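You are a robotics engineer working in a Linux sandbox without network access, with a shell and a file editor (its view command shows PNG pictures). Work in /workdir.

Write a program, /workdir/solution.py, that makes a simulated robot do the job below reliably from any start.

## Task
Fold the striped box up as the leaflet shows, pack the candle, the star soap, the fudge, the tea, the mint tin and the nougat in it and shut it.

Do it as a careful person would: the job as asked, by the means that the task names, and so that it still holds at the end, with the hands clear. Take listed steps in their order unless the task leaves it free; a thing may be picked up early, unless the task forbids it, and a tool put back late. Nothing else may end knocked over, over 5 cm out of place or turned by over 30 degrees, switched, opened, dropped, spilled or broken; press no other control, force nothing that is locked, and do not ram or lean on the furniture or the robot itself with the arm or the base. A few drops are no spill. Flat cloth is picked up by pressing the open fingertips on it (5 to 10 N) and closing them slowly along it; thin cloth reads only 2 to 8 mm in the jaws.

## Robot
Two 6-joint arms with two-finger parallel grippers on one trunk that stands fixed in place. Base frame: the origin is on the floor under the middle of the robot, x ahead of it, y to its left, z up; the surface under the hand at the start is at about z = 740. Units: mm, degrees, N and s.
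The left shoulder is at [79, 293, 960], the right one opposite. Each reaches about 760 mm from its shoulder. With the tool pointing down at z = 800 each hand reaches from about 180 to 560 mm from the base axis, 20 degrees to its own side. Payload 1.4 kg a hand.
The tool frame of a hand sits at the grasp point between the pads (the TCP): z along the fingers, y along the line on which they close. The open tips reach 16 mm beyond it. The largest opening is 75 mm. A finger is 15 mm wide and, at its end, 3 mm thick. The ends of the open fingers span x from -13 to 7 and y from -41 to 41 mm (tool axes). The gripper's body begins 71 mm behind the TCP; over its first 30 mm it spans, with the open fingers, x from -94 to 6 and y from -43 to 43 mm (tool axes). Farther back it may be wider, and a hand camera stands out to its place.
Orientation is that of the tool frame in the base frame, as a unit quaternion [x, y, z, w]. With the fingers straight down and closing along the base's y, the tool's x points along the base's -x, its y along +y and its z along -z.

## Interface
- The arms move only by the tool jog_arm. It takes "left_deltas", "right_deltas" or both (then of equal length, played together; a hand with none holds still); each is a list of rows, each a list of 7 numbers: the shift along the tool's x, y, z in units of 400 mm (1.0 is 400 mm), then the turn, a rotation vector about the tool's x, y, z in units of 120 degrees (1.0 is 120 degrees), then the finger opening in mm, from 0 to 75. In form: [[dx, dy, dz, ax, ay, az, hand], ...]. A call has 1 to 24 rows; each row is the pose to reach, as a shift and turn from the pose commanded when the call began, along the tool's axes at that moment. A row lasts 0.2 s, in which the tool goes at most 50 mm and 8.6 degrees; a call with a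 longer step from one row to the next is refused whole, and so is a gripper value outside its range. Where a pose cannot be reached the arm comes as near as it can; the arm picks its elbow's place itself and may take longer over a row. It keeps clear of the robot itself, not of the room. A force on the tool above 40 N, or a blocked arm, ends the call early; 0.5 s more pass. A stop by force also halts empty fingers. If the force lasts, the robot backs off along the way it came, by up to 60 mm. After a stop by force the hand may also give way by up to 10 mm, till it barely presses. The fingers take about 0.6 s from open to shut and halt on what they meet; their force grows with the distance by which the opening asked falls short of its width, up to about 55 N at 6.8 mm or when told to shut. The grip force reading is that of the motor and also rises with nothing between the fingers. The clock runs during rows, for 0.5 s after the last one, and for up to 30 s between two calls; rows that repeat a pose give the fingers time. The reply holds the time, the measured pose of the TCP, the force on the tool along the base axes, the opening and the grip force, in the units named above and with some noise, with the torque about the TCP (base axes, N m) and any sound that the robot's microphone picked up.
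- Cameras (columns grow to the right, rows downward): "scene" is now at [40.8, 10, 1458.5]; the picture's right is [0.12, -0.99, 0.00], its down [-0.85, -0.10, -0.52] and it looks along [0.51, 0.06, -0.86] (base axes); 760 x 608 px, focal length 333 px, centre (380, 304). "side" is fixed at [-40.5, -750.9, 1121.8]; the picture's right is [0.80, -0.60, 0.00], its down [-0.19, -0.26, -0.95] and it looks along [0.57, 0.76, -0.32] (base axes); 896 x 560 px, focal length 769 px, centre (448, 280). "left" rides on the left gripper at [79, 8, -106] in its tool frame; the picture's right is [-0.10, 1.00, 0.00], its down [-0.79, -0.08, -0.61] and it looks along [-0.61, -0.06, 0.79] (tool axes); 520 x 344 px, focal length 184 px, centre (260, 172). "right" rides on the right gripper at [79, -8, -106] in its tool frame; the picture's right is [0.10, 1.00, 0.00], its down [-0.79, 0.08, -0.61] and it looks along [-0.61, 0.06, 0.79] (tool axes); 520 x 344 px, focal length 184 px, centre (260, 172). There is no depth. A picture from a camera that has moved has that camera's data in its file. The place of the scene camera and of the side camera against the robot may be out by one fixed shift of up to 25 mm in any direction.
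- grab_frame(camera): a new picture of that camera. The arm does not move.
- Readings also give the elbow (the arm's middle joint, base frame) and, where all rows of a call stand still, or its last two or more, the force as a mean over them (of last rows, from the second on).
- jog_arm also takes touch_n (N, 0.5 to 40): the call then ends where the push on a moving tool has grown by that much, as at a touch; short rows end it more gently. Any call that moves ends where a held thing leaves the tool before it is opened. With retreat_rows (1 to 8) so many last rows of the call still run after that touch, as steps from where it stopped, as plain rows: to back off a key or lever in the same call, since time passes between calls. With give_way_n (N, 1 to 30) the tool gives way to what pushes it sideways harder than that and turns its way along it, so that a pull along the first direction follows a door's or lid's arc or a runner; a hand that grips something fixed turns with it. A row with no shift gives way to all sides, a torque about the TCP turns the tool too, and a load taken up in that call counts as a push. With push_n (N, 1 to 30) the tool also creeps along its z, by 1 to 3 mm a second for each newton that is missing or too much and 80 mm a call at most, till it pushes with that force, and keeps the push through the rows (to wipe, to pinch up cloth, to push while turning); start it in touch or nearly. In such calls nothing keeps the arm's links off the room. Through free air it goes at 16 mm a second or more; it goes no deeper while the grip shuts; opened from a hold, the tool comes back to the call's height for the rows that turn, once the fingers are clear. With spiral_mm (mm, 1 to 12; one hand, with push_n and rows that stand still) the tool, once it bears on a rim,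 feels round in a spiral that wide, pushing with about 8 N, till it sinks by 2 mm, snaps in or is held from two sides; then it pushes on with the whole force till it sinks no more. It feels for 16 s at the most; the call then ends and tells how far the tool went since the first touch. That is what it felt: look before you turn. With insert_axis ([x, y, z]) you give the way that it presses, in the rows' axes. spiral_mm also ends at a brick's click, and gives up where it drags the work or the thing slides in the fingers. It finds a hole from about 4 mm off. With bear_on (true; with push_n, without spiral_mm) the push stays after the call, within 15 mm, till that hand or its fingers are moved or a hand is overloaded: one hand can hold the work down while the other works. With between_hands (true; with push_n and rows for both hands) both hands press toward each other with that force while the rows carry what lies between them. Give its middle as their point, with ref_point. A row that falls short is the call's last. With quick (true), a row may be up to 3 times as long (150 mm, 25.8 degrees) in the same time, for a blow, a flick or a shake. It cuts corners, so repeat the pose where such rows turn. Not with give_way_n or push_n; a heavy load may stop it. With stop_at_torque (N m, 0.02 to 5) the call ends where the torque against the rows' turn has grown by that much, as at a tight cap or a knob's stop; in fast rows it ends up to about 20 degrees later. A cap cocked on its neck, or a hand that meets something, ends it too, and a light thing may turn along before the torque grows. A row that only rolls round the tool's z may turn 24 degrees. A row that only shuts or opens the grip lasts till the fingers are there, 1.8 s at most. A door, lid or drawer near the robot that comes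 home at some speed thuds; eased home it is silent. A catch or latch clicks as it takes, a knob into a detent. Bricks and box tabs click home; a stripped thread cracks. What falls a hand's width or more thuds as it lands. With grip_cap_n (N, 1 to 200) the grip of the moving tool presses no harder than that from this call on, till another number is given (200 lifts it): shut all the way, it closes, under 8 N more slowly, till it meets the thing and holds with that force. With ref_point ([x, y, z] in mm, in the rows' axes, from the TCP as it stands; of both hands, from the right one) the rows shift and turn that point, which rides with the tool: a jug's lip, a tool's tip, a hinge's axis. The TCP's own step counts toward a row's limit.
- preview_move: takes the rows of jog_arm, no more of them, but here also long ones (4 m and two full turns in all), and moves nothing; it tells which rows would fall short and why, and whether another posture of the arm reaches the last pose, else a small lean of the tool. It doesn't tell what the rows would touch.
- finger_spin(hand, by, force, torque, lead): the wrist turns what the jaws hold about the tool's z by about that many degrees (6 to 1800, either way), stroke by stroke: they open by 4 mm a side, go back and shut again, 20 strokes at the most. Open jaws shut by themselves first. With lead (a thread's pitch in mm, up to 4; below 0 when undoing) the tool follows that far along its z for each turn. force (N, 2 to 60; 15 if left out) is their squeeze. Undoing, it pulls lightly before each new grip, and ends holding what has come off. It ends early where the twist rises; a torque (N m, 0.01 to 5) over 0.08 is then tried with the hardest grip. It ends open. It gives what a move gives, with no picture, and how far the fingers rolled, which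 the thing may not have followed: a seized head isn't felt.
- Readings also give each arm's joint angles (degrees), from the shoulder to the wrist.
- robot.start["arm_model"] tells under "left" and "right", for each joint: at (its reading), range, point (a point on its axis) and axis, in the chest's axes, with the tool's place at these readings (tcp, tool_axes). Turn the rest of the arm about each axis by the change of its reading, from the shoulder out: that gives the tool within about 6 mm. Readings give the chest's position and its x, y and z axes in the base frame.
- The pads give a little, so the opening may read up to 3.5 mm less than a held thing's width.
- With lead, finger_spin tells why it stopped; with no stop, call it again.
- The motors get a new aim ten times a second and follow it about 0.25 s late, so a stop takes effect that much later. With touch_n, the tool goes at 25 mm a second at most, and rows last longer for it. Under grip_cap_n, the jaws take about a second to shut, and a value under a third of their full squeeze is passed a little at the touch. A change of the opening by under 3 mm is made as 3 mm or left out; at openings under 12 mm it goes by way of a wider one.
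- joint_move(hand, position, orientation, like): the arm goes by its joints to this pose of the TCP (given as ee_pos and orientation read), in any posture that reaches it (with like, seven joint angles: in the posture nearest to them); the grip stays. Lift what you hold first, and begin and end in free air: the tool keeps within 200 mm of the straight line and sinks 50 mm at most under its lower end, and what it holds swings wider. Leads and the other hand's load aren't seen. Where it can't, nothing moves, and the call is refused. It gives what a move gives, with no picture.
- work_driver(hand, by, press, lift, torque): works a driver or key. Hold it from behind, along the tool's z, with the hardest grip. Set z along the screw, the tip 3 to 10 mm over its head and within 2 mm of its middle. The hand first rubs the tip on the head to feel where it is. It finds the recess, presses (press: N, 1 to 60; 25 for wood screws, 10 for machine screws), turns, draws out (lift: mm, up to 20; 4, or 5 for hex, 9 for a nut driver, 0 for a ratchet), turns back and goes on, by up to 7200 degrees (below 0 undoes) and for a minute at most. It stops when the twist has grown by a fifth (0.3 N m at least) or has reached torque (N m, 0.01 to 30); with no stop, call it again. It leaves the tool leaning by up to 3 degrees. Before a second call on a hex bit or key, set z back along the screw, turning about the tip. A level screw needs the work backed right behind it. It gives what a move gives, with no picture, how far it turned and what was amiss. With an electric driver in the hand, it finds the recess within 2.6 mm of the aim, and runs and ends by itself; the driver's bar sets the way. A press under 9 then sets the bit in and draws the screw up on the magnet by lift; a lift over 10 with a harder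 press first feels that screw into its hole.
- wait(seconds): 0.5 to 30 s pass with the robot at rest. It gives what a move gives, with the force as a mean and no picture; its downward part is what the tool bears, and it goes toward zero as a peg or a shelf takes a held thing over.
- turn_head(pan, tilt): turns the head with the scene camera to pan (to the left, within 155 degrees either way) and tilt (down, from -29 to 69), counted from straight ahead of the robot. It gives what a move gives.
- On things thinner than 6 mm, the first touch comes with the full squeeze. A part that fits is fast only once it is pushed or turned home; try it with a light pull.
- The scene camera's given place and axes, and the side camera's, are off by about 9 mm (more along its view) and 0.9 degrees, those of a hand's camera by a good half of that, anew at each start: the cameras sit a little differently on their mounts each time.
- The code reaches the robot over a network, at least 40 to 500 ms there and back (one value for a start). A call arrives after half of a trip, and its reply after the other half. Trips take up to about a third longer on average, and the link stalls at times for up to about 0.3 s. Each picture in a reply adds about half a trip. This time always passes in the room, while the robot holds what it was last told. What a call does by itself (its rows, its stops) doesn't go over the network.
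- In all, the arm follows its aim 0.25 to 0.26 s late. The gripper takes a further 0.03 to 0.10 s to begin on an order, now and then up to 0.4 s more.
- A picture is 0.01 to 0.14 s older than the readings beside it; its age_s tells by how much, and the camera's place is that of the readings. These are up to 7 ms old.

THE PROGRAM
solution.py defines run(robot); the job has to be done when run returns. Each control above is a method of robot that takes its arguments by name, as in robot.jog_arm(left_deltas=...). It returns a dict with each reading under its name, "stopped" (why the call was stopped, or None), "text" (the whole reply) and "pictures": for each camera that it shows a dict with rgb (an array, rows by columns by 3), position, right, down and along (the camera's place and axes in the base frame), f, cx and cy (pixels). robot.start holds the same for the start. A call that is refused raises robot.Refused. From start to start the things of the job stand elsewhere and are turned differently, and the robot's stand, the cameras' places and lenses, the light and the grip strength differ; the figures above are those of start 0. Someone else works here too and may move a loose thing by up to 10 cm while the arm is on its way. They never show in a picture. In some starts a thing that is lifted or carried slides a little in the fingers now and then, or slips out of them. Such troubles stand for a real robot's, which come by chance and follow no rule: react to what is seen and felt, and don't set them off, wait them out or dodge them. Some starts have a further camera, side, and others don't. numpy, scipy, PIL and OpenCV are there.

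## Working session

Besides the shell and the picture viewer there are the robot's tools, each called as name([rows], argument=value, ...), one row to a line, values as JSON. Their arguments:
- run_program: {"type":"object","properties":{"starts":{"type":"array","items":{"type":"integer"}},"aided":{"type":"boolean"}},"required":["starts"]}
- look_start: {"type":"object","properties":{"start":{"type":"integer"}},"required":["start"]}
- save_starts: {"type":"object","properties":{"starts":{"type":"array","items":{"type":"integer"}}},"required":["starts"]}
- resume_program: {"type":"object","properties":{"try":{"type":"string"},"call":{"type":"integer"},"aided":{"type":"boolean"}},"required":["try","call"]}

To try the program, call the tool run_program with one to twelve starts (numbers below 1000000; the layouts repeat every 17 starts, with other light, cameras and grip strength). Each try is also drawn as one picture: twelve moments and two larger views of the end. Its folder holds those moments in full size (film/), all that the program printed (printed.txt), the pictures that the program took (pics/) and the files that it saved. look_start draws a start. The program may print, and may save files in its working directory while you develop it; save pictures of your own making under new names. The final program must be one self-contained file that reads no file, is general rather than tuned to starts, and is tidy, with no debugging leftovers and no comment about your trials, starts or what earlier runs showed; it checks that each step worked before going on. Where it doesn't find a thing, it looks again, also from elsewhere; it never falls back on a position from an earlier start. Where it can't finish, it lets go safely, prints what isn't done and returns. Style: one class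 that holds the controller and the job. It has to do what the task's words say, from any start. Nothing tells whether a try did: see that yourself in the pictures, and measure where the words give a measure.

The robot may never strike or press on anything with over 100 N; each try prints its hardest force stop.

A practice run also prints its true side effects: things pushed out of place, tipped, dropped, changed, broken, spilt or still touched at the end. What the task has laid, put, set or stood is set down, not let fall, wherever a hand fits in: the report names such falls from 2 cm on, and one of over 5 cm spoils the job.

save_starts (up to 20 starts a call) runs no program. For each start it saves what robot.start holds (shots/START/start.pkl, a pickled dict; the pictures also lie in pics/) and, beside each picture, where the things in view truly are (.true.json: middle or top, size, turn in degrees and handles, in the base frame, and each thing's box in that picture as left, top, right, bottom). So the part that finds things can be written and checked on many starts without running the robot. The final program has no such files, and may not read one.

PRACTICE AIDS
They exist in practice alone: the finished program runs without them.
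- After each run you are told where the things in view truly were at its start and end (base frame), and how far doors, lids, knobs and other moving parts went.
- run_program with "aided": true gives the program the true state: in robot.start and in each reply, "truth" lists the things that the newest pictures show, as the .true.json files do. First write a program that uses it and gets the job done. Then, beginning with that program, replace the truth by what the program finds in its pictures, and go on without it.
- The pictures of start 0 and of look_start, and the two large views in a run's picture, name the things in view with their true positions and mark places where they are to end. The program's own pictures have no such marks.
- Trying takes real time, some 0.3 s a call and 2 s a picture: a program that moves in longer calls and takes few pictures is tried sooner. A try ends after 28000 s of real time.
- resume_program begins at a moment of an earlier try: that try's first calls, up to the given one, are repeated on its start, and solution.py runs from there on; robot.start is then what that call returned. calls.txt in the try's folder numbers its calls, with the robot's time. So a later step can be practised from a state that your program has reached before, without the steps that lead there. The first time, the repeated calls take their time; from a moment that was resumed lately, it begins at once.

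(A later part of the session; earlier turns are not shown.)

```bash
cd /workdir; cat dev/fold.py; cat dev/dev2.py; cat solution.py
```

```text
from setup import *

U, V = np.array([1.0, 0, 0]), np.array([0, 1.0, 0])
SIGN = {"near": 1, "far": -1, "front": -1, "back": 1}


def rest_angle(folded):
    """A crease keeps about this much of the angle that it was folded to."""
    return 0.65 * max(folded - 13, 0)


def over_fold(wanted):
    return wanted / 0.65 + 13


class Fold(Setup):
    def locate(self, h, free=None, loose=12):
        """Updates the box's place, and the free angles, from a picture."""
        view = self.look(h)
        C = inv(self.box) @ self.camera(view)
        pivot = apply(inv(self.box), self.tip(h)) * [1, 1, 0] if h in HANDS else np.zeros(3)
        spread = (loose, loose, 1, 0.3, 0.3, loose / 4)
        fits = [self.fit(view, C, self.angles, spread, free, pivot, (22, 14, 9, 6, 4, 3, 3))]
        if fits[0]["share"] < 0.85:
            fits.append(self.fit(view, self.search(view, C, self.angles, 40, 9), self.angles, spread, free, pivot))
        fit = max(fits, key=lambda fit: fit["share"])
        moved = C @ inv(fit["C"])
        self.say("  see", h, f"{fit['share']:.2f}", fit["count"], apply(moved, pivot) - pivot, f"{heading(moved[:3, 0]):.1f}",
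                 *(f"{self.short(k)} {self.angles[k]:.0f}>{fit['angles'][k]:.0f}~{fit['sigma'][k]:.0f}({self.tang().get(k, 999):.0f})" for k in free or {}))
        if fit["share"] < 0.6 or fit["count"] < 25:
            return None
        self.box = level(self.box @ moved)
        self.angles = fit["angles"]
        return fit

    def approach(self, h, T, height=85, grip=None):
        """Brings a hand high over a pose that is given in the frame of the box."""
        self.rise(h, height)
        self.swing(h, self.box @ pose(UP * (height - apply(T, [0, 0, 16])[2])) @ T, grip=grip)

    def hold_down(self, h, spot, R, force, height=85):
        T = place(spot, R)
        self.approach(h, T, height, grip=0)
        self.press(h, self.box @ T, force)

    def let_up(self, h, height=85):
        self.move(h, [self.hand(h), pose(UP * 8) @ self.hand(h)], force=[self.load[h] * UP, 0 * UP])
        self.rise(h, height)

    def withdraw(self, h, height=85):
        """After a stop: draws the hand back along its fingers while it opens, and takes it up."""
        self.move(h, self.goal[h] @ pose([0, 0, -30]), grip=[min(self.grip[h] + 20, 75)], step=6, grip_cap_n=200)
        self.rise(h, height)

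    def follow(self, h, path, grips=None, pushes=None, limit=12):
        """Goes along poses in the box's frame, pushing harder wherever the soft arm has been held back."""
        extra = np.zeros(3)
        for i, T in enumerate(path):
            push = self.box[:3, :3] @ pushes[i] if pushes else 0
            self.go(h, T, grip=grips and grips[i:i + 1], force=push + extra, step=7)
            _, points, axes = self.chain(h, self.solve(h, self.goal[h]))
            goal = apply(self.goal[h], [0, 0, 16])
            levers = np.cross(axes, goal - points)
            give = levers.T @ (levers / STIFFNESS[:, None]) / 1000
            extra = extra + 0.6 * np.linalg.solve(give + 0.5 * np.eye(3), goal - self.tip(h))
            extra *= min(1, limit / np.linalg.norm(extra))
            self.rep(f"follow {i} {self.box[:3, :3].T @ self.load[h]}", h)

    def stroke(self, h, crease, out, length, camera, start, most=None, roll=42):
        """One fingertip stands on the card while the other finger takes a panel's edge up.

        A low panel is pried up by rolling the hand; a steeper one is then pushed over, to the angle given."""
        axis, R = np.cross(out, UP), aim(-UP, camera)
        inset = min(67 - length * cos(start), 54)
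        foot = crease - out * inset + UP * CARD
        hand = lambda lean, width: about(foot, axis, lean) @ place(foot + out * width / 2, R)
        span = lambda lean, angle: inset * cos(lean) + length * cos(angle - lean) if angle - lean < 90 else inset * sin(angle) / sin(angle - lean)
        stuck = lambda lean: lean + np.degrees(np.arcsin(min(sin(start) + inset / length * sin(lean), max(sin(70), sin(start)))))
        width, flat = span(0, start), start < 6
        down = about(foot + out * width / 2, axis, -2 * flat) @ hand(0, width) @ pose([0, 0, 0.7 * flat])
        ready = down if flat else hand(0, 73)
        self.go(h, pose(UP * (length * sin(start) + 12)) @ ready, grip=75, grip_cap_n=200)
        lift = inv(self.box) @ self.press(h, self.box @ ready, 17) @ inv(ready)
        if flat:
            self.go(h, lift @ down, force=-UP * 7, grip=width, rest=3, grip_cap_n=20)
            self.rep("light", h)
        self.go(h, lift @ down, force=-UP * 24, grip=width - (8 if start < 40 else 2), rest=4 if start < 40 else 1, grip_cap_n=5 if start < 40 else 8)
        self.rep("closed", h)
        course = [(lean, stuck(lean)) for lean in np.arange(3, (18 if most else roll) + 1, 3)]
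        bite = [8 * (start < 40)] * len(course)
        if most:
            upright = course[-1][0], max(course[-1][1], 92)
            course += [*np.linspace(course[-1], upright, 6)[1:], *np.linspace(upright, (roll, most), 9)[1:]]
            bite += [0] * 13
        widths = [span(*step) for step in course]
        path = [lift @ hand(lean, w) for (lean, _), w in zip(course, widths)]
        count = len(course) - 8 * bool(most)
        self.go(h, path[:count], force=[-UP * (24 if start < 40 else 18)] * count, grip=list(np.subtract(widths, bite)[:count]))
        self.rep("rolled", h)
        if most:
            self.go(h, path[count:], force=[-UP * 16] * 8, grip=widths[count:], rest=16 if start > 55 else 1, grip_cap_n=20)
            self.rep(f"shut {widths[-1]:.0f}", h)
        self.go(h, path[-2::-2] + [lift @ hand(0, 73)], force=-UP * 8, grip=[min(w + 8, 75) for w in widths[-2::-2]] + [75], grip_cap_n=200)
        self.go(h, [lift @ pose(UP * 3) @ hand(0, 73), pose(UP * 75) @ hand(0, 73)], force=[0 * UP] * 2, rest=1)

    def raise_side(self, end):
        name, out = end + " side", U * SIGN[end]
        above = place(out * 100, aim(-UP, V))
        self.approach("right", above, 80, grip=75)
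        self.locate("right", {name: 3})
        for _ in range(11):
            start = self.angles[name]
            if start > 81:
                return
            most = None if start < 30 else 130 if start < 55 else 148
            try:
                self.stroke("right", out * 91, out, 52, V, start, most)
            except Trouble:
                self.withdraw("right")
                self.approach("right", above, 80, grip=75)
            self.angles[name] = rest_angle(most - 6) if most else start + 12
            self.locate("right", {name: 15})
        raise Trouble(f"the {name} didn't come up")

    def within_reach(self, h, path, height=0):
        lifted = [pose(UP * (height - apply(T, [0, 0, 16])[2])) @ T for T in (path[0], path[-1]) if height]
        return all(self.reachable(h, self.box @ T) for T in path + lifted)

    def choose(self, h, paths, height=75):
        """The first of these ways that the hand can go."""
        for path in paths:
            if self.within_reach(h, path, height):
                return path
        raise Trouble(f"the {h} hand can't get there")

    def grasp(self, name, spot, fingers, camera, angles=(), tilt=0):
        """The pose that pinches a panel with the fingertips at a spot; spot and directions are those of the flat blank."""
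        T = frames({**self.angles, **dict(angles)})[name]
        return T @ place([*spot, 0], rot("z", tilt) @ aim(fingers, camera), (-3.5, 0, 16))

    def pinch(self, h, T, height=85, opening=40, force=25):
        """Brings the open fingers down along themselves over a panel, and shuts them on it."""
        before = T @ pose([0, 0, -30])
        self.approach(h, before, height, grip=opening)
        self.go(h, [before, T], step=15, rest=1)
        self.go(h, T, grip=0, rest=4, grip_cap_n=force)
        self.rep("pinched", h)
        if not 0.4 < self.state[h + "_width"] < 9:
            raise Trouble(f"the {h} hand didn't get the card")

    def release(self, h, height=85, opening=20):
        self.move(h, self.goal[h], grip=opening, rest=2, grip_cap_n=200)
        self.move(h, self.goal[h] @ pose([0, 0, -30]), step=15)
        self.rise(h, height, rest=1)

    def turn_ear(self, end, row, most):
        """Pinches an ear from above, turns it round its crease and lets it set."""
        name, s = f"{end} {row} ear", SIGN[end]
        spot, rest = (s * (126 if row == "front" else 129), SIGN[row] * 106), rest_angle(most)
        path = self.choose("right", ([self.grasp(name, spot, -s * U, -s * SIGN[row] * V, {name: turn, end + " side": side})
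                                      for turn in np.linspace(self.angles[name] + lead, most, 20)]
                                     for side in (90, 100, 110, 80) for lead in (0, 10, 20)))
        self.pinch("right", path[0], 75)
        self.go("right", path[1:], rest=16)
        self.rep("twisted")
        self.go("right", path[-2:-int(19 * (most - rest) / (most - self.angles[name])) - 1:-1])
        self.angles[name] = rest
        self.release("right", 90)

    def fold_ear(self, end, row, wanted, least):
        name, extra = f"{end} {row} ear", 0
        for _ in range(3):
            self.turn_ear(end, row, over_fold(wanted) + extra)
            self.locate("right", {name: 15, end + " side": 8}, 4)
            if self.angles[name] > least:
                return
            extra += wanted - self.angles[name]
        raise Trouble(f"the {name} didn't fold")

    def bend_inner_wall(self):
        """Takes the inner wall off the table, so that it can be pinched."""
        above = place([40, -130, 0], aim(-UP, U))
        self.park("left")
        self.approach("right", above, 85, grip=75)
        self.locate("right", {"inner": 3})
        for _ in range(8):
            start = self.angles["inner"]
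            if start > 40:
                return
            most = None if start < 27 else 105
            try:
                self.stroke("right", np.array([40, -126.4, 0]), -V, 50.4, U, start, most, 42 if most is None else 24)
            except Trouble:
                self.withdraw("right")
                self.approach("right", above, 85, grip=75)
            self.angles["inner"] = 48 if most else start + 14
            self.locate("right", {"inner": 15})
        raise Trouble("the inner wall didn't come up")

    def inner_wall_path(self, u, fronts, tilt):
        """Poses that hold the inner wall, leaning outward, while the front wall stands at these angles."""
        return [self.grasp("inner", (u, -160), V, U, dict(front=front, top=0, inner=55 - 0.45 * front), tilt) for front in fronts]

    def front_ears(self):
        for end in "near", "far":
            fronts = np.linspace(0, 68, 13) if end == "far" else [0]
            path = self.choose("left", (self.inner_wall_path(-66 * SIGN[end], fronts, tilt) for tilt in ((0, 12) if end == "near" else (22, 30))))
            self.approach("right", place([0, 40, 0], stance(0)), 95)
            self.pinch("left", path[0], force=14)
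            self.fold_ear(end, "front", 82, 68)
            if end == "near":
                self.release("left")
        return path

    def roll_course(self, lean, tilt):
        """The left hand's way as it pushes the front wall upright and takes the inner wall over the ears."""
        polar = lambda radius, angle: radius * np.array([cos(angle), sin(angle)])
        course, slopes = [((74, 52), 0)], [90]
        for front, bend, width in (34, 50, 0), (44, 55, 0), (54, 60, 24), (65, 65, 48), (76, 70, 48), (86, 76, 48):
            course.append((polar(55, front) + polar(27, front + bend), width))
            slopes.append(front + bend)
        for bend in range(85, 156, 10):
            spot = polar(55, 86) + polar(27, 86 + bend)
            course.append((spot, (np.interp(bend, (115, 140), (19, 8)) - spot[0]) / cos(lean)))
            slopes.append(86 + bend)
        R = rot("y", tilt) @ stance(0, lean, 90)
        return [place([0, -69.5 - out, up], R, (0, -width / 2 - 1.5, 16)) for (out, up), width in course], [width for _, width in course], [
            np.array([0, sin(slope), cos(slope)]) * np.interp(slope, (90, 160), (0, 3.5)) for slope in slopes]

    def front_wall(self, lift):
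        self.hold_down("right", [40, 15, CARD], stance(0, 32, 270), 22)
        self.rep("holder")
        self.go("left", lift[1:], step=8, rest=10)
        self.rep("lifted", "left")
        self.go("left", lift[-2:6:-1], step=8)
        self.release("left", 110)
        self.rep("released", "left")
        for lean, tilt in (22, 0), (22, 12), (22, 24), (28, 24), (30, 32):
            path, widths, pushes = self.roll_course(lean, tilt)
            if self.within_reach("left", path, 75):
                break
        self.say("roll", lean, tilt)
        self.approach("left", path[0], 110, grip=0)
        self.go("left", path[0], step=20)
        self.follow("left", path[1:], widths[1:], pushes[1:])
        self.look("left")
        self.let_up("right")
import pickle,os,sys,time,traceback
import numpy as np
from sight import *
np.set_printoptions(precision=1,suppress=True,linewidth=220)
TN={'right side':'near side','left side':'far side','right front ear':'near front ear','left front ear':'far front ear','right back ear':'near back ear','left back ear':'far back ear','front wall':'front','wall top':'top','inner wall':'inner','back wall':'back','lid':'lid','lid flap':'flap','right lid wing':'near wing','left lid wing':'far wing'}
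SH=lambda k:''.join(w[0] for w in k.split()) if ' ' in k else k
def dev(Base):
  class Dev(Base):
    def __init__(s,robot,resume=None):
        s.log=[]; s.n=0; s.truth={}; s.f=open('log.txt','a'); s.robot=robot; s.state=robot.start
        if resume: s.__dict__.update(pickle.load(open(f'/workdir/state/{resume}.pkl','rb')))
        else: super().__init__(robot)
        s.upd(robot.start)
    def keep(s,name):
        os.makedirs('/workdir/state',exist_ok=True); s.say('KEEP',name,s.n)
        pickle.dump({k:v for k,v in s.__dict__.items() if k not in('robot','log','f','state')},open(f'/workdir/state/{name}.pkl','wb'))
    def say(s,*a): print(f"{s.n} {s.state['t']:.0f}s",*[f'{x:.1f}' if isinstance(x,float) and abs(x)>=1.01 else x for x in a],file=s.f,flush=True)
    def upd(s,r):
        for t in r.get('truth',[]): s.truth[t['name'].replace('striped box ','')]=t
    def call(s,name,**k):
        try: r=super().call(name,**k)
        except s.robot.Refused as e: s.say('REFUSED',name,e); raise
        s.n+=1; s.upd(r)
        extra=[l for l in r['text'].split('\n') if not l.startswith(('left_','right_','chest','head','t:','taken','stops so far')) and 'joints allow' not in l]
        if extra: s.say('   #',str(extra)[:150])
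        s.log.append(dict(name=name,n=s.n,pic=r.get('pictures'),state={a:b for a,b in s.state.items() if a not in('pictures','truth','text')},ang=s.tang(),box=s.box,angles=dict(s.angles),tb=s.truth.get('striped box')))
        return r
    def save(s): pickle.dump((s.log,{k:getattr(s,k,None) for k in ('offset','mount','head','tint','arm','free','edge')}),open('log.pkl','wb'))
    def short(s,k): return SH(k)
    def tang(s): return {TN.get(k,k):t['now'] for k,t in s.truth.items() if 'now' in t}
    def ta(s): return ' '.join(f'{SH(k)}={v:.0f}' for k,v in s.tang().items() if abs(v)>1.5)
    def tb(s):
        t=s.truth.get('striped box'); return t and f"[{t['centre'][0]:.0f} {t['centre'][1]:.0f} {t['centre'][2]-741:.0f} y{t['yaw']:.0f} t{t['tilt']}]"
    def rep(s,tag,h='right'):
        tip=apply(inv(s.box),s.tip(h)); G=apply(s.here(h),[0,0,16])
        s.say(tag,'tip',tip,'e',tip-G,'F',(s.box[:3,:3].T@s.force(h)).round(),'w',s.state[h+'_width'],s.state[h+'_grasp_force'],s.ta(),s.tb())
  return Dev
def runner(Base,job,resume=None):
    def run(robot):
        b=dev(Base)(robot,resume)
        try: job(b)
        except Exception: b.say(traceback.format_exc()[-500:])
        finally: b.save()
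    return run
import sys; sys.path.insert(0,'/workdir/dev')
from dev2 import *
from fold import *
def job(b):
    b.raise_side('far'); b.raise_side('near'); b.keep('c')
    b.bend_inner_wall(); b.keep('d'); b.lift=b.front_ears(); b.keep('e'); b.front_wall(b.lift); b.keep('f')
    b.move('left',b.goal['left'],grip=0,rest=5,grip_cap_n=30); b.look('left'); b.look('scene'); b.rep('squeezed','left')
run=runner(Fold,job,'a')
```

```bash
cd /workdir; cat dev/sight.py
```

```text
from core import *
from scipy.optimize import least_squares

TABLE = 740.0
CARD = 1.5
UP = np.array([0.0, 0.0, 1.0])


def mirrored(points):
    return [(-u, v) for u, v in points[::-1]]


def symmetric(points):
    return points + mirrored(points)


def cut_blank():
    """The panels of the blank as name: (parent, point on the crease, fold axis, outline); v runs from front to lid."""
    panels = {"base": (None, (0, 0), (1, 0), symmetric([(91, -69.5), (91, 69.5)])),
              "front": ("base", (0, -69.5), (-1, 0), symmetric([(91, -121.5), (91, -69.5)])),
              "top": ("front", (0, -121.5), (-1, 0), symmetric([(88.5, -126.4), (88.5, -121.5)])),
              "inner": ("top", (0, -126.4), (-1, 0), symmetric([(85.3, -176.8), (88.5, -126.4)])),
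              "back": ("base", (0, 69.5), (1, 0), symmetric([(91, 69.5), (91, 122.5)])),
              "lid": ("back", (0, 122.5), (1, 0), symmetric([(87.7, 122.5), (87.7, 254)])),
              "flap": ("lid", (0, 254), (1, 0), symmetric([(82, 254), (72, 299.3)]))}
    for s, end, way in ((1, "near", list), (-1, "far", mirrored)):
        side = end + " side"
        panels[side] = ("base", (91 * s, 0), (0, -s), way([(91, -67.2), (143, -67.2), (143, 67.2), (91, 67.2)]))
        panels[end + " front ear"] = (side, (0, -67.2), (-1, 0), way([(92.3, -127.3), (130.5, -127.3), (141.2, -108), (141.2, -67.2), (92.3, -67.2)]))
        panels[end + " back ear"] = (side, (0, 67.2), (1, 0), way([(92.3, 67.2), (141.2, 67.2), (141.2, 103), (130.5, 124), (92.3, 124)]))
        panels[end + " wing"] = ("lid", (87.7 * s, 0), (0, -s), way([(87.7, 124.5), (103.9, 130.5), (118.4, 146), (132.5, 174.5), (132.5, 232.4), (87.7, 250)]))
    return panels


PANELS = cut_blank()


def frames(angles):
    """Where each panel lies in the frame of the box."""
    found = {"base": pose(UP * CARD / 2)}
    for name, (parent, point, axis, _) in list(PANELS.items())[1:]:
        found[name] = found[parent] @ about([*point, 0], [*axis, 0], angles.get(name, 0))
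    return found


def carried(name, by):
    return name is not None and (name == by or carried(PANELS[name][0], by))


def rim(step):
    """Points along all panel edges: panel, place and outward normal, in the flat blank."""
    names, points, normals = [], [], []
    for name, (_, _, _, outline) in PANELS.items():
        for a, b in zip(np.array(outline, float), np.roll(outline, -1, 0)):
            count = int(np.linalg.norm(b - a) / step)
            for i in range(count):
                names.append(name)
                points.append([*(a + (b - a) * (i + 0.5) / count), 0])
                normals.append(unit([b[1] - a[1], a[0] - b[0], 0]))
    return np.array(names), np.array(points), np.array(normals)


RIM = rim(5)


def covered(eye, points, placed):
    """Which lines of sight, from the eye through the points, meet a panel."""
    met = np.zeros(len(points), bool)
    for name, T in placed.items():
        start, way = apply(inv(T), eye), (points - eye) @ T[:3, :3]
        far = -start[2] / np.where(abs(way[:, 2]) < 1e-9, 1e-9, way[:, 2])
        spot = start[:2] + far[:, None] * way[:, :2]
        outline = np.array(PANELS[name][3], float)
        edge, reach = np.roll(outline, -1, 0) - outline, spot[:, None] - outline
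        met |= (far > 0) & (edge[:, 0] * reach[..., 1] - edge[:, 1] * reach[..., 0] > -0.5 * np.linalg.norm(edge, axis=1)).all(1)
    return met


def project(view, C, points):
    local = (np.asarray(points, float) - C[:3, 3]) @ C[:3, :3]
    return local[..., :2] / np.maximum(local[..., 2:], 1) * view["f"] + view["centre"]


def rays(view, C, pixels):
    flat = (np.asarray(pixels, float) - view["centre"]) / view["f"]
    return np.concatenate([flat, np.ones_like(flat[..., :1])], -1) @ C[:3, :3].T


def sample(image, pixels):
    return cv2.remap(image, np.clip(pixels, -9, 9999).astype(np.float32), None, cv2.INTER_LINEAR)


def blur(image, sigma):
    return cv2.GaussianBlur(image, (0, 0), sigma)


def level(T):
    return pose([*T[:2, 3], TABLE], rot("z", heading(T[:3, 0])))


def heading(v):
    return np.degrees(np.arctan2(v[1], v[0]))


def nudge(x, pivot):
    return pose(pivot) @ twist(x) @ pose(-np.asarray(pivot, float))


def nominal_mount(h):
    s = 1 if h == "left" else -1
    u, _, v = np.linalg.svd([[-0.097 * s, -0.787, -0.609], [0.995, -0.077 * s, -0.06 * s], [0, -0.612, 0.791]])
    return pose([79.5, 7.77 * s, -106.3], u @ v)


class Sight(Core):
    def __init__(self, robot, model=None):
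        super().__init__(robot, model)
        self.mount = {h: nominal_mount(h) for h in HANDS}
        self.head = np.eye(4)
        self.tint = {}
        self.box = None
        self.angles = dict.fromkeys(list(PANELS)[1:], 0.0)
        self.sightings, self.tips, self.stands = [], [], []
        self.errors = np.zeros(30)

    # Pictures

    def look(self, camera):
        return self.prepare(camera, self.call("grab_frame", camera=camera)["pictures"][camera])

    def prepare(self, camera, picture):
        """Adds to a picture its colours relative to the table's, which the camera's cast doesn't change."""
        rgb = np.asarray(picture["rgb"], np.float32) + 1
        chroma = lambda image: np.log(image[..., ::2] / image[..., 1:2])
        soft, fine = chroma(blur(rgb, 2.0)), chroma(blur(rgb, 0.8))
        light = blur(rgb.mean(2), 1.5)
        if camera not in self.tint:
            green = -soft.sum(2)
            pale = (light > 80) & (soft[..., 0] < -0.02) & (soft[..., 1] < -0.01) & (green < 0.4)
            top = pale & (green > np.percentile(green[pale], 50))
            self.tint[camera] = np.median(soft[top], 0), np.median(light[top])
        tint, bright = self.tint[camera]
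        soft, fine = soft - tint, fine - tint
        lit = cv2.erode((light > 0.5 * bright).astype(np.float32), np.ones((3, 3)))
        card = np.clip((soft[..., 1] - 0.45 * abs(soft[..., 0] - 0.02) - 0.035) / 0.02, -1, 1) * lit
        given = pose(picture["position"], np.c_[picture["right"], picture["down"], picture["along"]])
        return dict(camera=camera, given=given, f=picture["f"], centre=np.array([picture["cx"], picture["cy"]]) - 0.5,
                    rgb=rgb, chroma=soft, lit=lit, card=card, paler=np.clip(fine[..., 1] + 0.5 * fine[..., 0], -0.05, 0.18))

    def camera(self, view):
        h = view["camera"]
        if h not in HANDS:
            return view["given"] @ self.head
        return self.true_pose(h, view["given"] @ inv(nominal_mount(h))) @ self.mount[h]

    def silhouette(self, view, C, angles):
        """The rim points that a camera sees against the background, with their pixels and outward directions."""
        placed = frames(angles)
        names, flat, normals = RIM
        T = np.array([placed[name] for name in names])
        points = np.einsum("nij,nj->ni", T[:, :3, :3], flat) + T[:, :3, 3]
        out, face = np.einsum("nij,nj->ni", T[:, :3, :3], normals), T[:, :3, 2]
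        pixels = project(view, C, points)
        along = project(view, C, points + np.cross(face, out)) - pixels
        across = unit(np.c_[along[:, 1], -along[:, 0]] + 1e-9)
        across *= np.sign(((project(view, C, points + out) - pixels) * across).sum(1))[:, None]
        points = points + face * CARD / 2 * np.sign(((project(view, C, points + face) - pixels) * across).sum(1))[:, None]
        keep = ((points - C[:3, 3]) @ C[:3, 2] > 30) & (abs(pixels - view["centre"]) < view["centre"] + 40).all(1)
        for gap in (2, 6):
            keep &= ~covered(C[:3, 3], C[:3, 3] + rays(view, C, pixels + gap * across), placed)
        keep &= covered(C[:3, 3], C[:3, 3] + rays(view, C, pixels - 2 * across), placed)
        return names[keep], points[keep], project(view, C, points[keep]), across[keep], placed

    @staticmethod
    def edges(view, pixels, across, reach):
        """How far from each pixel, along its direction, the card ends; and where that could be seen at all."""
        spots = pixels[:, None] + across[:, None] * np.arange(-reach - 3, reach + 4)[:, None]
        step = cv2.filter2D(sample(view["paler"], spots), -1, np.array([[1, 1, 1, 0, -1, -1, -1]]) / 3)[:, 3:-3]
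        clear = cv2.erode(sample(view["lit"], spots), np.ones((1, 7)))[:, 3:-3] > 0.99
        step = step * clear
        rows, best = np.arange(len(step)), np.clip((step * np.hanning(6 * reach + 1)[2 * reach:4 * reach + 1]).argmax(1), 1, 2 * reach - 1)
        before, peak, after = step[rows, best - 1], step[rows, best], step[rows, best + 1]
        shift = best - reach + np.clip(0.5 * (before - after) / np.minimum(before - 2 * peak + after, -1e-6), -1, 1)
        green = np.linalg.norm(sample(view["chroma"], spots[:, -2:-1])[:, 0], axis=1) < 0.07
        on_card = sample(view["card"], spots[:, -2:-1])[:, 0] > 0.5
        return shift, peak > 0.045, clear[:, reach] & (green | on_card)

    def fit(self, view, C, angles, spread, free=None, pivot=(0, 0, 0), reaches=(14, 9, 6, 4, 3, 3)):
        """Fits the camera's pose in the box's frame, and the free angles, to the outline of the card."""
        free = free or {}
        x, weight = np.zeros(6 + len(free)), np.diag(1 / np.square([*spread, *free.values()]))
        result = dict(C=C, angles=angles, share=0, count=0, sigma=dict(free), information=np.zeros((6, 6)))
        for reach in reaches:
            seen, now = nudge(x, pivot) @ C, {**angles, **{name: angles[name] + x[6 + i] for i, name in enumerate(free)}}
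            names, points, pixels, across, placed = self.silhouette(view, seen, now)
            if len(points) < 10:
                return result
            shift, found, open_to_view = self.edges(view, pixels, across, reach)
            local = (points - seen[:3, 3]) @ seen[:3, :3]
            slope = np.c_[across, -(across * local[:, :2]).sum(1) / local[:, 2]] * view["f"] / local[:, 2:] @ seen[:3, :3].T
            J = [-slope, -np.radians(np.cross(points - pivot - x[:3], slope))]
            for name in free:
                _, point, axis, _ = PANELS[name]
                sweep = np.cross(placed[name][:3, :3] @ [*axis, 0], points - apply(placed[name], [*point, 0]))
                J.append((np.radians((sweep * slope).sum(1)) * [carried(other, name) for other in names])[:, None])
            J, scale, change = np.hstack(J), max(reach / 4, 0.7), np.zeros_like(x)
            for _ in range(6):
                miss = shift - J @ change
                trust = found / (scale ** 2 + miss ** 2) / 4
                information = J.T @ (J * trust[:, None])
                change = np.linalg.solve(information + weight, J.T @ (trust * shift) - weight @ x)
            x = x + change
        good = found & (abs(miss) < 1.5)
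        sigma = np.sqrt(np.diag(np.linalg.inv(information + weight)))
        return dict(C=nudge(x, pivot) @ C, angles={**angles, **{name: angles[name] + x[6 + i] for i, name in enumerate(free)}},
                    share=(good & open_to_view).sum() / max(open_to_view.sum(), 1), count=good.sum(),
                    sigma=dict(zip(free, sigma[6:])), information=information[:6, :6], doubt=sigma[:6])

    def search(self, view, C, angles, radius, turn, step=8):
        """Slides and turns the box over the table to where the picture shows card inside its outline and none outside."""
        _, points, pixels, across, _ = self.silhouette(view, C, angles)
        if len(points) < 10:
            return C
        depth = ((points - C[:3, 3]) @ C[:3, 2])[:, None]
        pick = slice(None, None, len(points) // 120 + 1)
        inside, outside = ((C[:3, 3] + rays(view, C, pixels + gap * across * view["f"] / depth) * depth)[pick] for gap in (-step, step))
        line = np.arange(-(radius // step), radius // step + 1) * step
        shifts = np.stack([*np.meshgrid(line, line), np.zeros((len(line),) * 2)], -1).reshape(-1, 1, 3)
        best = -np.inf, C
        for angle in np.arange(-(turn // 3), turn // 3 + 1) * 3:
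            R = rot("z", angle)
            score = sum(sign * sample(view["card"], project(view, C, ring @ R.T + shifts)).sum(1) for sign, ring in ((1, inside), (-1, outside)))
            score = score - 0.02 * (np.linalg.norm(shifts[:, 0], axis=1) + abs(angle))
            if score.max() > best[0]:
                best = score.max(), inv(pose(shifts[score.argmax(), 0], R)) @ C
        return best[1]

    def from_above(self, view, image, corner, size, z=TABLE, scale=2):
        """A map of a level plane: rows along x and columns along y from the corner, so many mm a cell."""
        x, y = np.meshgrid(*(c + scale * np.arange(s // scale) for c, s in zip(corner, size)), indexing="ij")
        return sample(image, project(view, self.camera(view), np.dstack([x, y, np.full(x.shape, z)])))

    def find_blank(self, view):
        """The flat blank anywhere on the table, or None."""
        corner = np.array([80, -700])
        card = cv2.morphologyEx((self.from_above(view, view["card"], corner, (800, 1100)) > 0).astype(np.uint8), cv2.MORPH_OPEN, np.ones((7, 7)))
        count, _, stats, middles = cv2.connectedComponentsWithStats(card)
        if count < 2:
            return None
        middle, fits = corner + 2 * middles[1 + stats[1:, 4].argmax()][::-1], []
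        for yaw in range(0, 360, 45):
            guess = pose([*middle, TABLE], rot("z", yaw)) @ pose([0, -60, 0])
            C = self.search(view, inv(guess) @ self.camera(view), {}, 64, 24)
            fits.append(self.fit(view, C, {}, (15, 15, 8, 1, 1, 4), reaches=(8, 5, 3, 3)))
        best = max(fits, key=lambda fit: fit["count"])
        return best if best["share"] > 0.7 and best["count"] > 90 else None

    # Calibration

    def note_fingertips(self, view):
        h = view["camera"]
        for side in (-1, 1):
            tip = np.array([5.8, side * (self.state[h + "_width"] / 2 + 1.4), 16])
            left, top = (project(view, self.mount[h], tip) - 16).astype(int)
            patch = cv2.resize(view["rgb"][top:top + 46, left:left + 32].mean(2), None, fx=4, fy=4, interpolation=cv2.INTER_CUBIC)
            dark, bright = np.percentile(patch[-24:], 5), np.median(patch[:40])
            labels = cv2.connectedComponents((patch < (dark + bright) / 2).astype(np.uint8))[1]
            if bright - dark > 50 and labels[-1].any():
                rows, columns = np.nonzero(labels == np.bincount(labels[-1])[1:].argmax() + 1)
                if rows.min() > 0:
                    apex = np.array([left, top]) + np.array([columns[rows < rows.min() + 4].mean() + 0.5, rows.min()]) / 4 - 0.5
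                    self.tips.append((h, tip, (apex - view["centre"]) / view["f"]))

    def note_sighting(self, view, fit):
        loose = np.diag(np.square([0.7, 0.7, 0.5, 0.12, 0.12, 0.15]))
        root = np.linalg.cholesky(np.linalg.inv(np.linalg.inv(fit["information"] + 1e-4 * np.eye(6)) + loose)).T
        self.sightings.append((dict(camera=view["camera"], given=view["given"]), len(self.stands) - 1, fit["C"], root))

    def adopt(self, errors):
        self.errors = errors
        for h, part in zip(HANDS, errors[:24].reshape(2, 12)):
            self.offset[h], self.mount[h] = part[:6], nominal_mount(h) @ twist(part[6:])
        self.head = twist(errors[24:])

    def adjust(self):
        """Finds the joint offsets, the cameras' seats and the blank's stands that agree best with all sightings."""
        usual = np.array([3, 3, 3, 3, 3, 3, 5, 5, 5, 0.6, 0.6, 0.6] * 2 + [12, 12, 12, 0.9, 0.9, 0.9])
        stand = lambda x, i: self.stands[i] @ twist([*x[30 + 3 * i:32 + 3 * i], 0, 0, 0, x[32 + 3 * i]])

        def misses(x):
            self.adopt(x[:30])
            rows = [x[:30] / usual, x[30:] / 200]
            for view, i, C, root in self.sightings:
                D = inv(stand(x, i)) @ self.camera(view) @ inv(C)
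                rows.append(root @ np.r_[D[:3, 3], np.degrees(cv2.Rodrigues(D[:3, :3])[0].ravel())])
            for h, tip, seen in self.tips:
                local = apply(inv(self.mount[h]), tip)
                rows.append((local[:2] / local[2] - seen) * 250)
            return np.concatenate(rows)

        before = {h: self.command(h, self.goal[h], np.zeros(3))[0] for h in HANDS}
        x = least_squares(misses, np.r_[self.errors, np.zeros(3 * len(self.stands))], loss="soft_l1", f_scale=2, max_nfev=12).x
        self.adopt(x[:30])
        self.stands = [stand(x, i) for i in range(len(self.stands))]
        self.box = self.stands[-1]
        self.goal = {h: self.true_pose(h, before[h]) for h in HANDS}
```

```bash
cd /workdir; cat dev/setup.py; cat dev/mont.py; ls; ls start0 start0/pics; ls runs/037_start12 runs/037_start12/film; tail -40 runs/037_start12/log.txt | cut -c1-220
```

```text
from sight import *

MAP_CORNER, MAP_SIZE, MAP_CELL = np.array([0, -800]), (900, 1500), 3
PARKED = {"left": (280, 280, 980), "right": (250, -520, 980)}
MIDDLE = np.array([0.0, 60.0, 0.0])


def towards(degrees):
    return np.array([cos(degrees), sin(degrees), 0])


def wrap(degrees):
    return (degrees + 180) % 360 - 180


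def stance(camera, lean=0, way=0):
    """Fingers down with the camera at a heading, then leaned so that the fingers point towards another heading."""
    return rot(towards(way - 90), lean) @ aim(-UP, towards(camera))


class Setup(Sight):
    # Free moves

    def reachable(self, h, T, margin=3):
        C, q = self.command(h, T, np.zeros(3))
        body = apply(C, [(x, y, z) for x in (-94, 6) for y in (-43, 43) for z in (-70, -100)] + [(-44, 0, -166)])
        return self.margin(h, q) > margin and body[:, 0].min() > 189

    def rise(self, h, height, **options):
        lift = TABLE + height - apply(self.goal[h], [0, 0, 16])[2]
        if lift > 1:
            self.move(h, pose(UP * lift) @ self.goal[h], **options)

    def park(self, h):
        self.rise(h, 110)
        self.swing(h, pose(PARKED[h], DOWN), rest=0)

    # Finding things

    def survey(self):
        """With both arms out of the way: the blank, the table's front edge and what stands on the table."""
        for h in HANDS:
            self.park(h)
        for pan, tilt in (None, None), (-10, 60), (-25, 55), (10, 55):
            if pan is not None:
                self.call("turn_head", pan=pan, tilt=tilt)
            view = self.look("scene")
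            fit = self.find_blank(view)
            if fit:
                self.box = level(self.camera(view) @ inv(fit["C"]))
                self.stands.append(self.box)
                self.note_sighting(view, fit)
                return view
        raise Trouble("the flat box wasn't found")

    def chart(self, view):
        chroma, lit = (self.from_above(view, view[key], MAP_CORNER, MAP_SIZE, scale=MAP_CELL) for key in ("chroma", "lit"))
        table = ((np.linalg.norm(chroma, axis=2) < 0.06) & (lit > 0.5)).astype(np.uint8)
        table = cv2.morphologyEx(table, cv2.MORPH_OPEN, np.ones((3, 3)))
        card = np.zeros_like(table)
        for *_, outline in PANELS.values():
            cv2.fillPoly(card, [self.cells(apply(self.box, np.c_[outline, np.zeros(len(outline))]))[:, ::-1]], 1)
        card = cv2.dilate(card, np.ones((7, 7)))
        span = slice(*self.cells([(0, -500), (0, 150)])[:, 1])
        self.edge = MAP_CORNER[0] + MAP_CELL * np.percentile(table[:, span].argmax(0), 35)
        wood = (chroma[..., 0] - chroma[..., 1] > 0.33) & (lit > 0.5)
        taken = ((table == 0) & (card == 0) | wood).astype(np.uint8)
        taken[:self.cells([(self.edge + 12, 0)])[0, 0]] = 0
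        self.free = cv2.distanceTransform(1 - cv2.morphologyEx(taken, cv2.MORPH_OPEN, np.ones((5, 5))), cv2.DIST_L2, 3) * MAP_CELL

    @staticmethod
    def cells(points):
        return np.round((np.asarray(points)[..., :2] - MAP_CORNER) / MAP_CELL).astype(np.int32)

    def room(self, points):
        """How far the nearest of the points is from what stands on the table."""
        cells = np.clip(self.cells(points), 0, np.array(self.free.shape) - 1)
        return self.free[cells[..., 0], cells[..., 1]].min(-1)

    def calibrate(self, posts):
        """Looks at the flat blank from several hand poses; the arms' readings are some degrees off until then."""
        for h, (x, y, z, *turn) in posts:
            T = place([x, y, TABLE + z], stance(*turn))
            if not self.reachable(h, T):
                continue
            other = HANDS[h == "left"]
            if np.linalg.norm(self.goal[other][:3, 3] - PARKED[other]) > 60:
                self.park(other)
            self.swing(h, T, grip=75, rest=2)
            view = self.look(h)
            known = sum(seen["camera"] == h for seen, *_ in self.sightings)
            C = self.search(view, inv(self.box) @ self.camera(view), {}, 48 if known else 96, 6 if known else 12)
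            fit = self.fit(view, C, {}, (30, 30, 20, 5, 5, 5), reaches=(20, 14, 9, 6, 4, 3, 3))
            if fit["share"] > 0.8 and fit["count"] > 50:
                self.note_fingertips(view)
                self.note_sighting(view, fit)
                self.adjust()
            else:
                self.say("cal skipped", h, fit["share"], fit["count"])

    # Sliding the box

    def go(self, h, path, **options):
        """A move in the frame of the box."""
        return self.move(h, [self.box @ T for T in ([path] if isinstance(path, np.ndarray) else path)], **options)

    def here(self, h):
        return inv(self.box) @ self.goal[h]

    def tip(self, h):
        return apply(self.hand(h), [0, 0, 16])

    def press(self, h, T, force, **options):
        """Sets the fingertips down with a force, correcting the height by how far the hand really sinks."""
        self.move(h, T, step=15)
        for _ in range(4):
            self.move(h, T, force=-UP * force, rest=1, **options)
            gap = self.tip(h)[2] - apply(T, [0, 0, 16])[2] + 0.15 * force
            if abs(gap) < 1.2:
                break
            T = pose(UP * gap) @ T
        return T

    def move_both(self, paths, forces, rest=1):
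        rows = {}
        for h, path in paths.items():
            rows[h] = [self.command(h, T, force)[0] for T, force in zip(path, forces[h])]
            rows[h] += rows[h][-1:] * rest
            self.goal[h], self.load[h] = path[-1], forces[h][-1]
        return self.play(rows)

    def finger(self, h, spots, leans=(0, 15, 25, 35, 42)):
        """The least leaning turn of the shut hand in which it reaches all the spots."""
        base = self.arm[h]["base"]
        way = heading(np.mean(spots, 0) - base)
        for lean in leans:
            for camera in (way + 90, way - 90, way + 180) if lean > 20 else (way + 180, way + 90, way - 90):
                R = stance(camera, lean, way)
                if all(self.reachable(h, place(spot + UP * z, R)) for spot in spots for z in (0, 60)):
                    return R
        return None

    def drag(self, spots, stops, force=9):
        """Slides the box through the stops, with fingertips pressed on the given spots of it."""
        stands = [self.box]
        for stop in stops:
            start = stands[-1]
            count = int(max(np.linalg.norm(apply(stop, MIDDLE) - apply(start, MIDDLE)) / 14, abs(wrap(heading(stop[:3, 0]) - heading(start[:3, 0]))) / 5)) + 1
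            stands += [blend(start @ pose(MIDDLE), stop @ pose(MIDDLE), (i + 1) / count) @ pose(-MIDDLE) for i in range(count)]
        tracks = {h: np.array([apply(T, [*spot[:2], CARD]) for T in stands]) for h, spot in spots.items()}
        if len(spots) > 1 and ((tracks["left"] - tracks["right"])[:, 1].min() < 150 or any(
                track[:, 0].min() < self.edge + 25 or self.room(track) < 28 for track in tracks.values())):
            return False
        turns = {h: self.finger(h, track, (25, 35, 42) if len(spots) > 1 and h == "left" else (0, 15, 25, 35, 42)) for h, track in tracks.items()}
        if any(R is None for R in turns.values()):
            return False
        paths, forces = {}, {}
        for h, track in tracks.items():
            self.rise(h, 70)
            self.swing(h, place(track[0] + UP * 60, turns[h]), grip=0, rest=0)
            T = self.press(h, place(track[0], turns[h]), force)
            paths[h] = [pose(spot - track[0]) @ T for spot in track[1:]]
            forces[h] = unit(np.diff(track, axis=0) + 1e-9) * 0.3 * force - UP * force
        self.move_both(paths, forces, rest=2)
        self.say("drag", spots)
        self.move_both({h: [self.hand(h), pose(UP * 15) @ self.hand(h), pose(UP * 50) @ self.hand(h)] for h in spots},
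                       {h: [-UP * force, 0 * UP, 0 * UP] for h in spots}, rest=0)
        self.box = stands[-1]
        return True

    def berth(self, yaws, wish, footprint, least=0):
        """The place for the box's middle, nearest to the wish, where it has room at all these yaws."""
        spots = np.stack(np.meshgrid(np.arange(280, 520, 6), np.arange(-400, -100, 6), [0]), -1).reshape(-1, 3)
        room = np.min([self.room(spots[:, None] + (footprint - MIDDLE) @ rot("z", yaw).T) for yaw in yaws], 0)
        cost = np.linalg.norm(spots[:, :2] - wish, axis=1) + 40 * np.maximum(16 - room, 0) + 4 * np.maximum(least - spots[:, 0], 0)
        return spots[cost.argmin()] + UP * TABLE

    def square(self):
        """Slides and turns the flat blank till it lies straight before the right arm, its front wall to the left."""
        outline = RIM[1][::3]
        stand = lambda middle, yaw: pose(middle, rot("z", yaw)) @ pose(-MIDDLE)
        wish = (max(385, self.edge + 172), -255)
        pads = [np.r_[np.mean(panel[3], 0), 0] for name, panel in PANELS.items() if name != "top"]
        pairs = sorted(((a, b) for a in pads for b in pads), key=lambda pair: -np.linalg.norm(pair[0] - pair[1]))
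        home = self.berth([180], wish, outline, self.edge + 165)
        for _ in range(12):
            middle, yaw = apply(self.box, MIDDLE), heading(self.box[:3, 0])
            turn = wrap(180 - yaw)
            self.say("square", middle, yaw, home, self.edge)
            if abs(turn) < 4 and np.linalg.norm(middle - home) < 16:
                return
            step = np.clip(turn, -48, 48)
            pivot = self.berth(yaw + np.linspace(0, step, 7), home[:2], outline, self.edge + 70)
            stops = [stand(pivot, yaw), stand(pivot, yaw + step)] + [stand(home, 180)] * int(step == turn)
            if abs(turn) < 4:
                self.drag({"right": MIDDLE}, [stand(home, yaw)])
            elif not any(self.drag(dict(zip(HANDS, pair)), stops) for pair in pairs):
                self.drag({"right": MIDDLE}, stops[:1])
            view = self.survey()
            self.chart(view)
        raise Trouble("the blank couldn't be laid straight")

    def prepare_work(self):
        for h in HANDS:
            self.sync(h)
        view = self.survey()
        self.calibrate([("right", post) for post in ((330, -380, 170, 270), (300, -260, 150, 180), (340, -140, 130, 100))]
                       + [("left", post) for post in ((320, 60, 170, 90, 10, 270), (300, 0, 140, 170, 20, 300), (400, -40, 130, 60, 25, 315))])
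        self.chart(view)
        self.square()
        self.calibrate([("left", post) for post in ((330, -110, 80, 40, 38, 305), (420, -60, 80, 215, 38, 315), (400, 90, 170, 100), (330, -90, 90, 125, 18, 305))]
                       + [("right", post) for post in ((380, -120, 80, 180, 30, 90), (280, -150, 70, 95, 25, 180), (420, -220, 70, 270, 35, 0),
                                                       (360, -380, 80, 180, 25, 270), (290, -300, 70, 270, 20, 180), (430, -260, 60, 100))])
import sys,glob,cv2,numpy as np
def mont(files,cols,scale,out='/workdir/v/m.png',crop=None):
    ims=[]
    for f in files:
        im=cv2.imread(f) if isinstance(f,str) else f
        if crop: im=im[crop[1]:crop[3],crop[0]:crop[2]]
        im=cv2.resize(im,None,fx=scale,fy=scale,interpolation=cv2.INTER_AREA if scale<1 else cv2.INTER_CUBIC)
        if isinstance(f,str): cv2.putText(im,f.split('/')[-1][:-4],(3,14),0,0.5,(0,0,255),1)
        ims.append(im)
    h=max(i.shape[0] for i in ims); w=max(i.shape[1] for i in ims)
    ims=[cv2.copyMakeBorder(i,0,h-i.shape[0],0,w-i.shape[1],0) for i in ims]
    while len(ims)%cols: ims.append(ims[0]*0)
    cv2.imwrite(out,np.vstack([np.hstack(ims[i:i+cols]) for i in range(0,len(ims),cols)]))
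if __name__=='__main__':
    run=glob.glob(f'/workdir/runs/{sys.argv[1]}_*')[0]; fs=sorted(glob.glob(f'{run}/pics/*{sys.argv[2]}.png'))
    a=sys.argv[5:]; sl=slice(*[int(x) if x else None for x in a[0].split(':')]) if a else slice(None)
    crop=[int(x) for x in a[1].split(',')] if len(a)>1 else None
    print(len(fs)); mont(fs[sl],int(sys.argv[3]),float(sys.argv[4]),crop=crop)
dev
pics
runs
shots
solution.py
start0
state
v
start0:
pics

start0/pics:
000_left.json
000_left.png
000_right.json
000_right.png
000_scene.json
000_scene.png
000_side.json
000_side.png
runs/037_start12:
calls.txt
film
film.png
log.pkl
log.txt
pics
printed.txt
solution.py

runs/037_start12/film:
00_220s.png
01_244s.png
02_272s.png
03_287s.png
04_323s.png
05_362s.png
06_402s.png
07_447s.png
08_498s.png
09_524s.png
10_584s.png
11_604s.png
206 447s    # ['stopped in row 14 (right hand): the held thing left the tool; the commanded pose is now the measured one']
207 448s rolled tip [  42.9 -126.3   16.7] e [ 2.9  4.5 -7.4] F [ 1. -5. 20.] w 50.0 0.0 inner=18 ns=79 ffe=-4 fs=84 fbe=-4 [392 -208 0 y179 t0]
210 452s   see right 0.91 70 [-1.1 11.3 -0.3] 0.5 inner 24>19~2(17)
214 458s closed tip [  45.7 -134.    -2.9] e [ 5.7  6.5 -4.4] F [-2. -5. 30.] w 69.5 22.5 inner=17 ns=79 ffe=-4 fs=84 fbe=-4 [392 -208 0 y179 t0]
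215 462s rolled tip [  47.  -118.3   13.3] e [ 7.   9.3 -6.7] F [ 1.  2. 30.] w 46.4 0.1 top=12 inner=81 ns=79 ffe=-4 fs=84 fbe=-4 [392 -208 0 y179 t0]
218 466s   see right 0.40 67 [-2.2  0.7 -0.4] -0.4 inner 33>40~3(38)
222 471s closed tip [  45.  -128.3   -1.8] e [ 5.   6.8 -3.3] F [-2. -5. 30.] w 64.4 4.6 inner=38 ns=79 ffe=-4 fs=84 fbe=-4 [391 -206 0 y179 t0]
223 474s rolled tip [  47.1 -112.1    2.1] e [ 7.1  7.3 -5.2] F [ 1. -3. 29.] w 36.4 0.0 top=11 inner=81 ns=79 ffe=-4 fs=84 fbe=-4 [391 -206 0 y179 t0]
224 477s shut 31 tip [  44.9 -111.4    6.4] e [ 4.9  4.2 -1.4] F [-1. -0. 25.] w 29.2 0.1 top=11 inner=94 ns=79 ffe=-4 fs=84 fbe=-4 [391 -206 0 y179 t0]
227 481s   see right 0.96 82 [ 0.3 -1.2  0.1] -0.4 inner 48>50~2(48)
227 481s KEEP d 227
232 493s pinched tip [ -65.7 -143.7   29.5] e [-3.2  1.9  1.2] F [ 1. -1.  1.] w 1.4 14.4 top=2 inner=52 ns=79 ffe=-4 fs=84 fbe=-4 [391 -205 0 y178 t0]
235 503s pinched tip [ 90.7 -98.8  33.1] e [-0.3  3.7 -2.6] F [1. 1. 2.] w 1.4 25.8 top=2 inner=53 ns=89 ffe=-4 fs=84 fbe=-4 [390 -205 0 y178 t0]
237 511s twisted tip [ 68.4 -38.4  32.8] e [ 0.5  2.1 -3. ] F [-2. -2.  1.] w 1.4 25.4 front=2 top=2 inner=51 nfe=138 ns=89 ffe=-4 fs=84 fbe=-4 [389 -209 1 y177 t1]
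242 517s   see right 0.91 109 [ 0.8  2.4 -0.1] -0.9 nfe 82>82~15(79) ns 81>81~8(78)
250 533s pinched tip [  68.  -142.3   26.7] e [-1.2  2.6 -0.5] F [ 0. -0.  1.] w 1.4 15.1 inner=53 nfe=78 ns=78 ffe=-4 fs=84 fbe=-4 [388 -209 0 y177 t0]
253 543s pinched tip [ -90.5 -106.3   33. ] e [ 0.5  3.2 -2.8] F [-0.  0.  1.] w 1.4 25.3 inner=53 nfe=78 ns=78 fs=91 fbe=-4 [388 -209 0 y177 t0]
255 551s twisted tip [-62.6 -34.   32.8] e [ 0.8  1.2 -3. ] F [-2. -1. -0.] w 1.4 25.1 top=2 inner=52 nfe=78 ns=78 ffe=139 fs=90 fbe=-4 [385 -211 1 y178 t1]
260 557s   see right 0.86 86 [0.7 2.  0.6] -0.3 ffe 82>81~3(79) fs 83>85~1(83)
260 557s KEEP e 260
264 565s holder tip [41.4 22.5  0.4] e [ 1.4  7.5 -3.1] F [-3.  0. 21.] w 0.0 41.0 top=2 inner=53 nfe=78 ns=78 ffe=79 fs=83 fbe=-4 [386 -210 0 y178 t0]
265 570s lifted tip [ 68.5 -90.9  83.2] e [-0.8 -1.5 -2.5] F [ 2. -5. -3.] w 1.8 10.9 front=63 inner=31 nfe=82 ns=76 ffe=79 fs=80 fbe=-4 [386 -210 0 y178 t0]
269 576s released tip [  80.5 -127.2  106.3] e [-0.  -0.2 -3.7] F [-0. -0. -1.] w 19.8 0.0 front=31 inner=43 nfe=79 ns=76 ffe=79 fs=80 fbe=-4 [386 -210 0 y178 t0]
269 576s roll 22 0
272 581s follow 0 [0. 0. 0.] tip [  -2.4 -118.6   55.9] e [-2.4  0.7 -1.2] F [-1. -0.  0.] w 0.0 45.2 front=34 inner=49 nfe=79 ns=76 ffe=79 fs=80 fbe=-4 [386 -210 0 y178 t0]
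273 582s follow 1 [0.4 0.1 0.5] tip [  -1.5 -104.8   64.1] e [-1.5  1.4 -0.2] F [ 4. -5.  0.] w 0.0 45.3 front=45 top=2 inner=53 nfe=79 ns=76 ffe=79 fs=80 fbe=-4 [386 -210 0 y178 t0]
274 584s follow 2 [0.6 0.4 0.4] tip [  -1.3 -101.2   63.3] e [-1.3  2.2 -0.8] F [ 3. -4.  1.] w 23.8 0.0 front=54 top=4 inner=62 nfe=79 ns=76 ffe=80 fs=80 fbe=-4 [386 -210 0 y178 t0]
275 585s follow 3 [0.8 0.2 0.2] tip [ -0.3 -98.7  60.8] e [-0.3  0.3 -0.2] F [-1. -1.  2.] w 47.9 0.1 front=62 top=5 inner=68 nfe=81 ns=75 ffe=82 fs=80 fbe=-4 [386 -210 0 y178 t0]
276 586s follow 4 [ 0.8  0.1 -0.7] tip [ -0.3 -84.   58.2] e [-0.3  0.1 -0.7] F [ 5. -7.  0.] w 47.9 0.2 front=72 top=6 inner=73 nfe=84 ns=74 ffe=85 fs=80 fbe=-4 [386 -210 0 y178 t0]
277 588s follow 5 [ 0.9 -0.5 -1.4] tip [ -0.5 -70.1  53.8] e [-0.5  1.2  0.1] F [ 3. -4.  3.] w 47.9 0.7 front=84 top=7 inner=76 nfe=100 ns=75 ffe=91 fs=80 fbe=-4 [385 -210 0 y178 t0]
278 589s follow 6 [ 0.9 -1.3 -1.4] tip [ -0.5 -66.5  52.6] e [-0.5  2.5  2.6] F [ 3. -4.  4.] w 45.0 0.8 front=86 top=7 inner=76 nfe=104 ns=76 ffe=95 fs=80 fbe=-4 [385 -210 0 y178 t0]
279 590s follow 7 [ 1.  -2.1 -2. ] tip [ -1.6 -65.1  49.8] e [-1.6  3.7  4.5] F [-2.  1.  7.] w 45.4 1.7 front=89 top=7 inner=77 nfe=109 ns=77 ffe=100 fs=80 fbe=-4 [385 -210 0 y178 t0]
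280 591s follow 8 [ 1.2 -2.9 -3.1] tip [ -1.4 -61.7  46.2] e [-1.4  7.4  5.5] F [-4.  3. 10.] w 45.4 2.6 front=93 top=8 inner=78 nfe=115 ns=80 ffe=105 fs=80 fbe=-4 [385 -210 0 y178 t0]
281 592s follow 9 [ 1.4 -4.4 -3.8] tip [ -1.2 -62.4  43.2] e [-1.2  7.3  6.7] F [-3.  3. 14.] w 42.8 3.6 front=92 top=9 inner=83 nfe=116 ns=83 ffe=102 fs=80 fbe=-4 [385 -210 0 y178 t0]
282 593s follow 10 [ 1.6 -5.6 -4.9] tip [ -0.6 -60.7  42.7] e [-0.6  7.9  9.1] F [ 1. -1. 14.] w 37.4 3.5 front=92 top=9 inner=84 nfe=116 ns=83 ffe=102 fs=80 fbe=-4 [385 -210 0 y178 t0]
283 595s follow 11 [ 1.6 -6.6 -6.8] tip [ -1.  -58.3  42.3] e [-1.   9.4 11.1] F [ 1.  1. 17.] w 29.5 6.5 front=91 top=9 inner=86 nfe=116 ns=84 ffe=99 fs=80 fbe=-4 [385 -210 0 y178 t0]
284 596s follow 12 [ 1.7 -7.6 -9.1] tip [  0.6 -60.7  40.5] e [ 0.6  7.6 11.5] F [-1.  1. 23.] w 26.3 21.3 front=91 inner=97 nfe=115 ns=85 ffe=98 fs=80 fbe=-4 [385 -210 0 y178 t0]
285 598s follow 13 [  1.6  -7.9 -11.7] tip [  1.4 -64.7  36.9] e [1.4 5.6 9.7] F [ 2. -0. 26.] w 19.8 15.2 front=90 top=4 inner=106 nfe=110 ns=92 ffe=90 fs=80 fbe=-4 [385 -210 0 y178 t0]
288 601s KEEP f 288
291 603s squeezed tip [ -0.2 -58.4  43.2] e [-0.2 11.9 16. ] F [ 0. -3. 13.] w 18.4 27.7 front=91 top=-2 inner=114 nfe=108 ns=92 ffe=94 fs=86 fbe=-4 [385 -210 0 y178 t0]
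```

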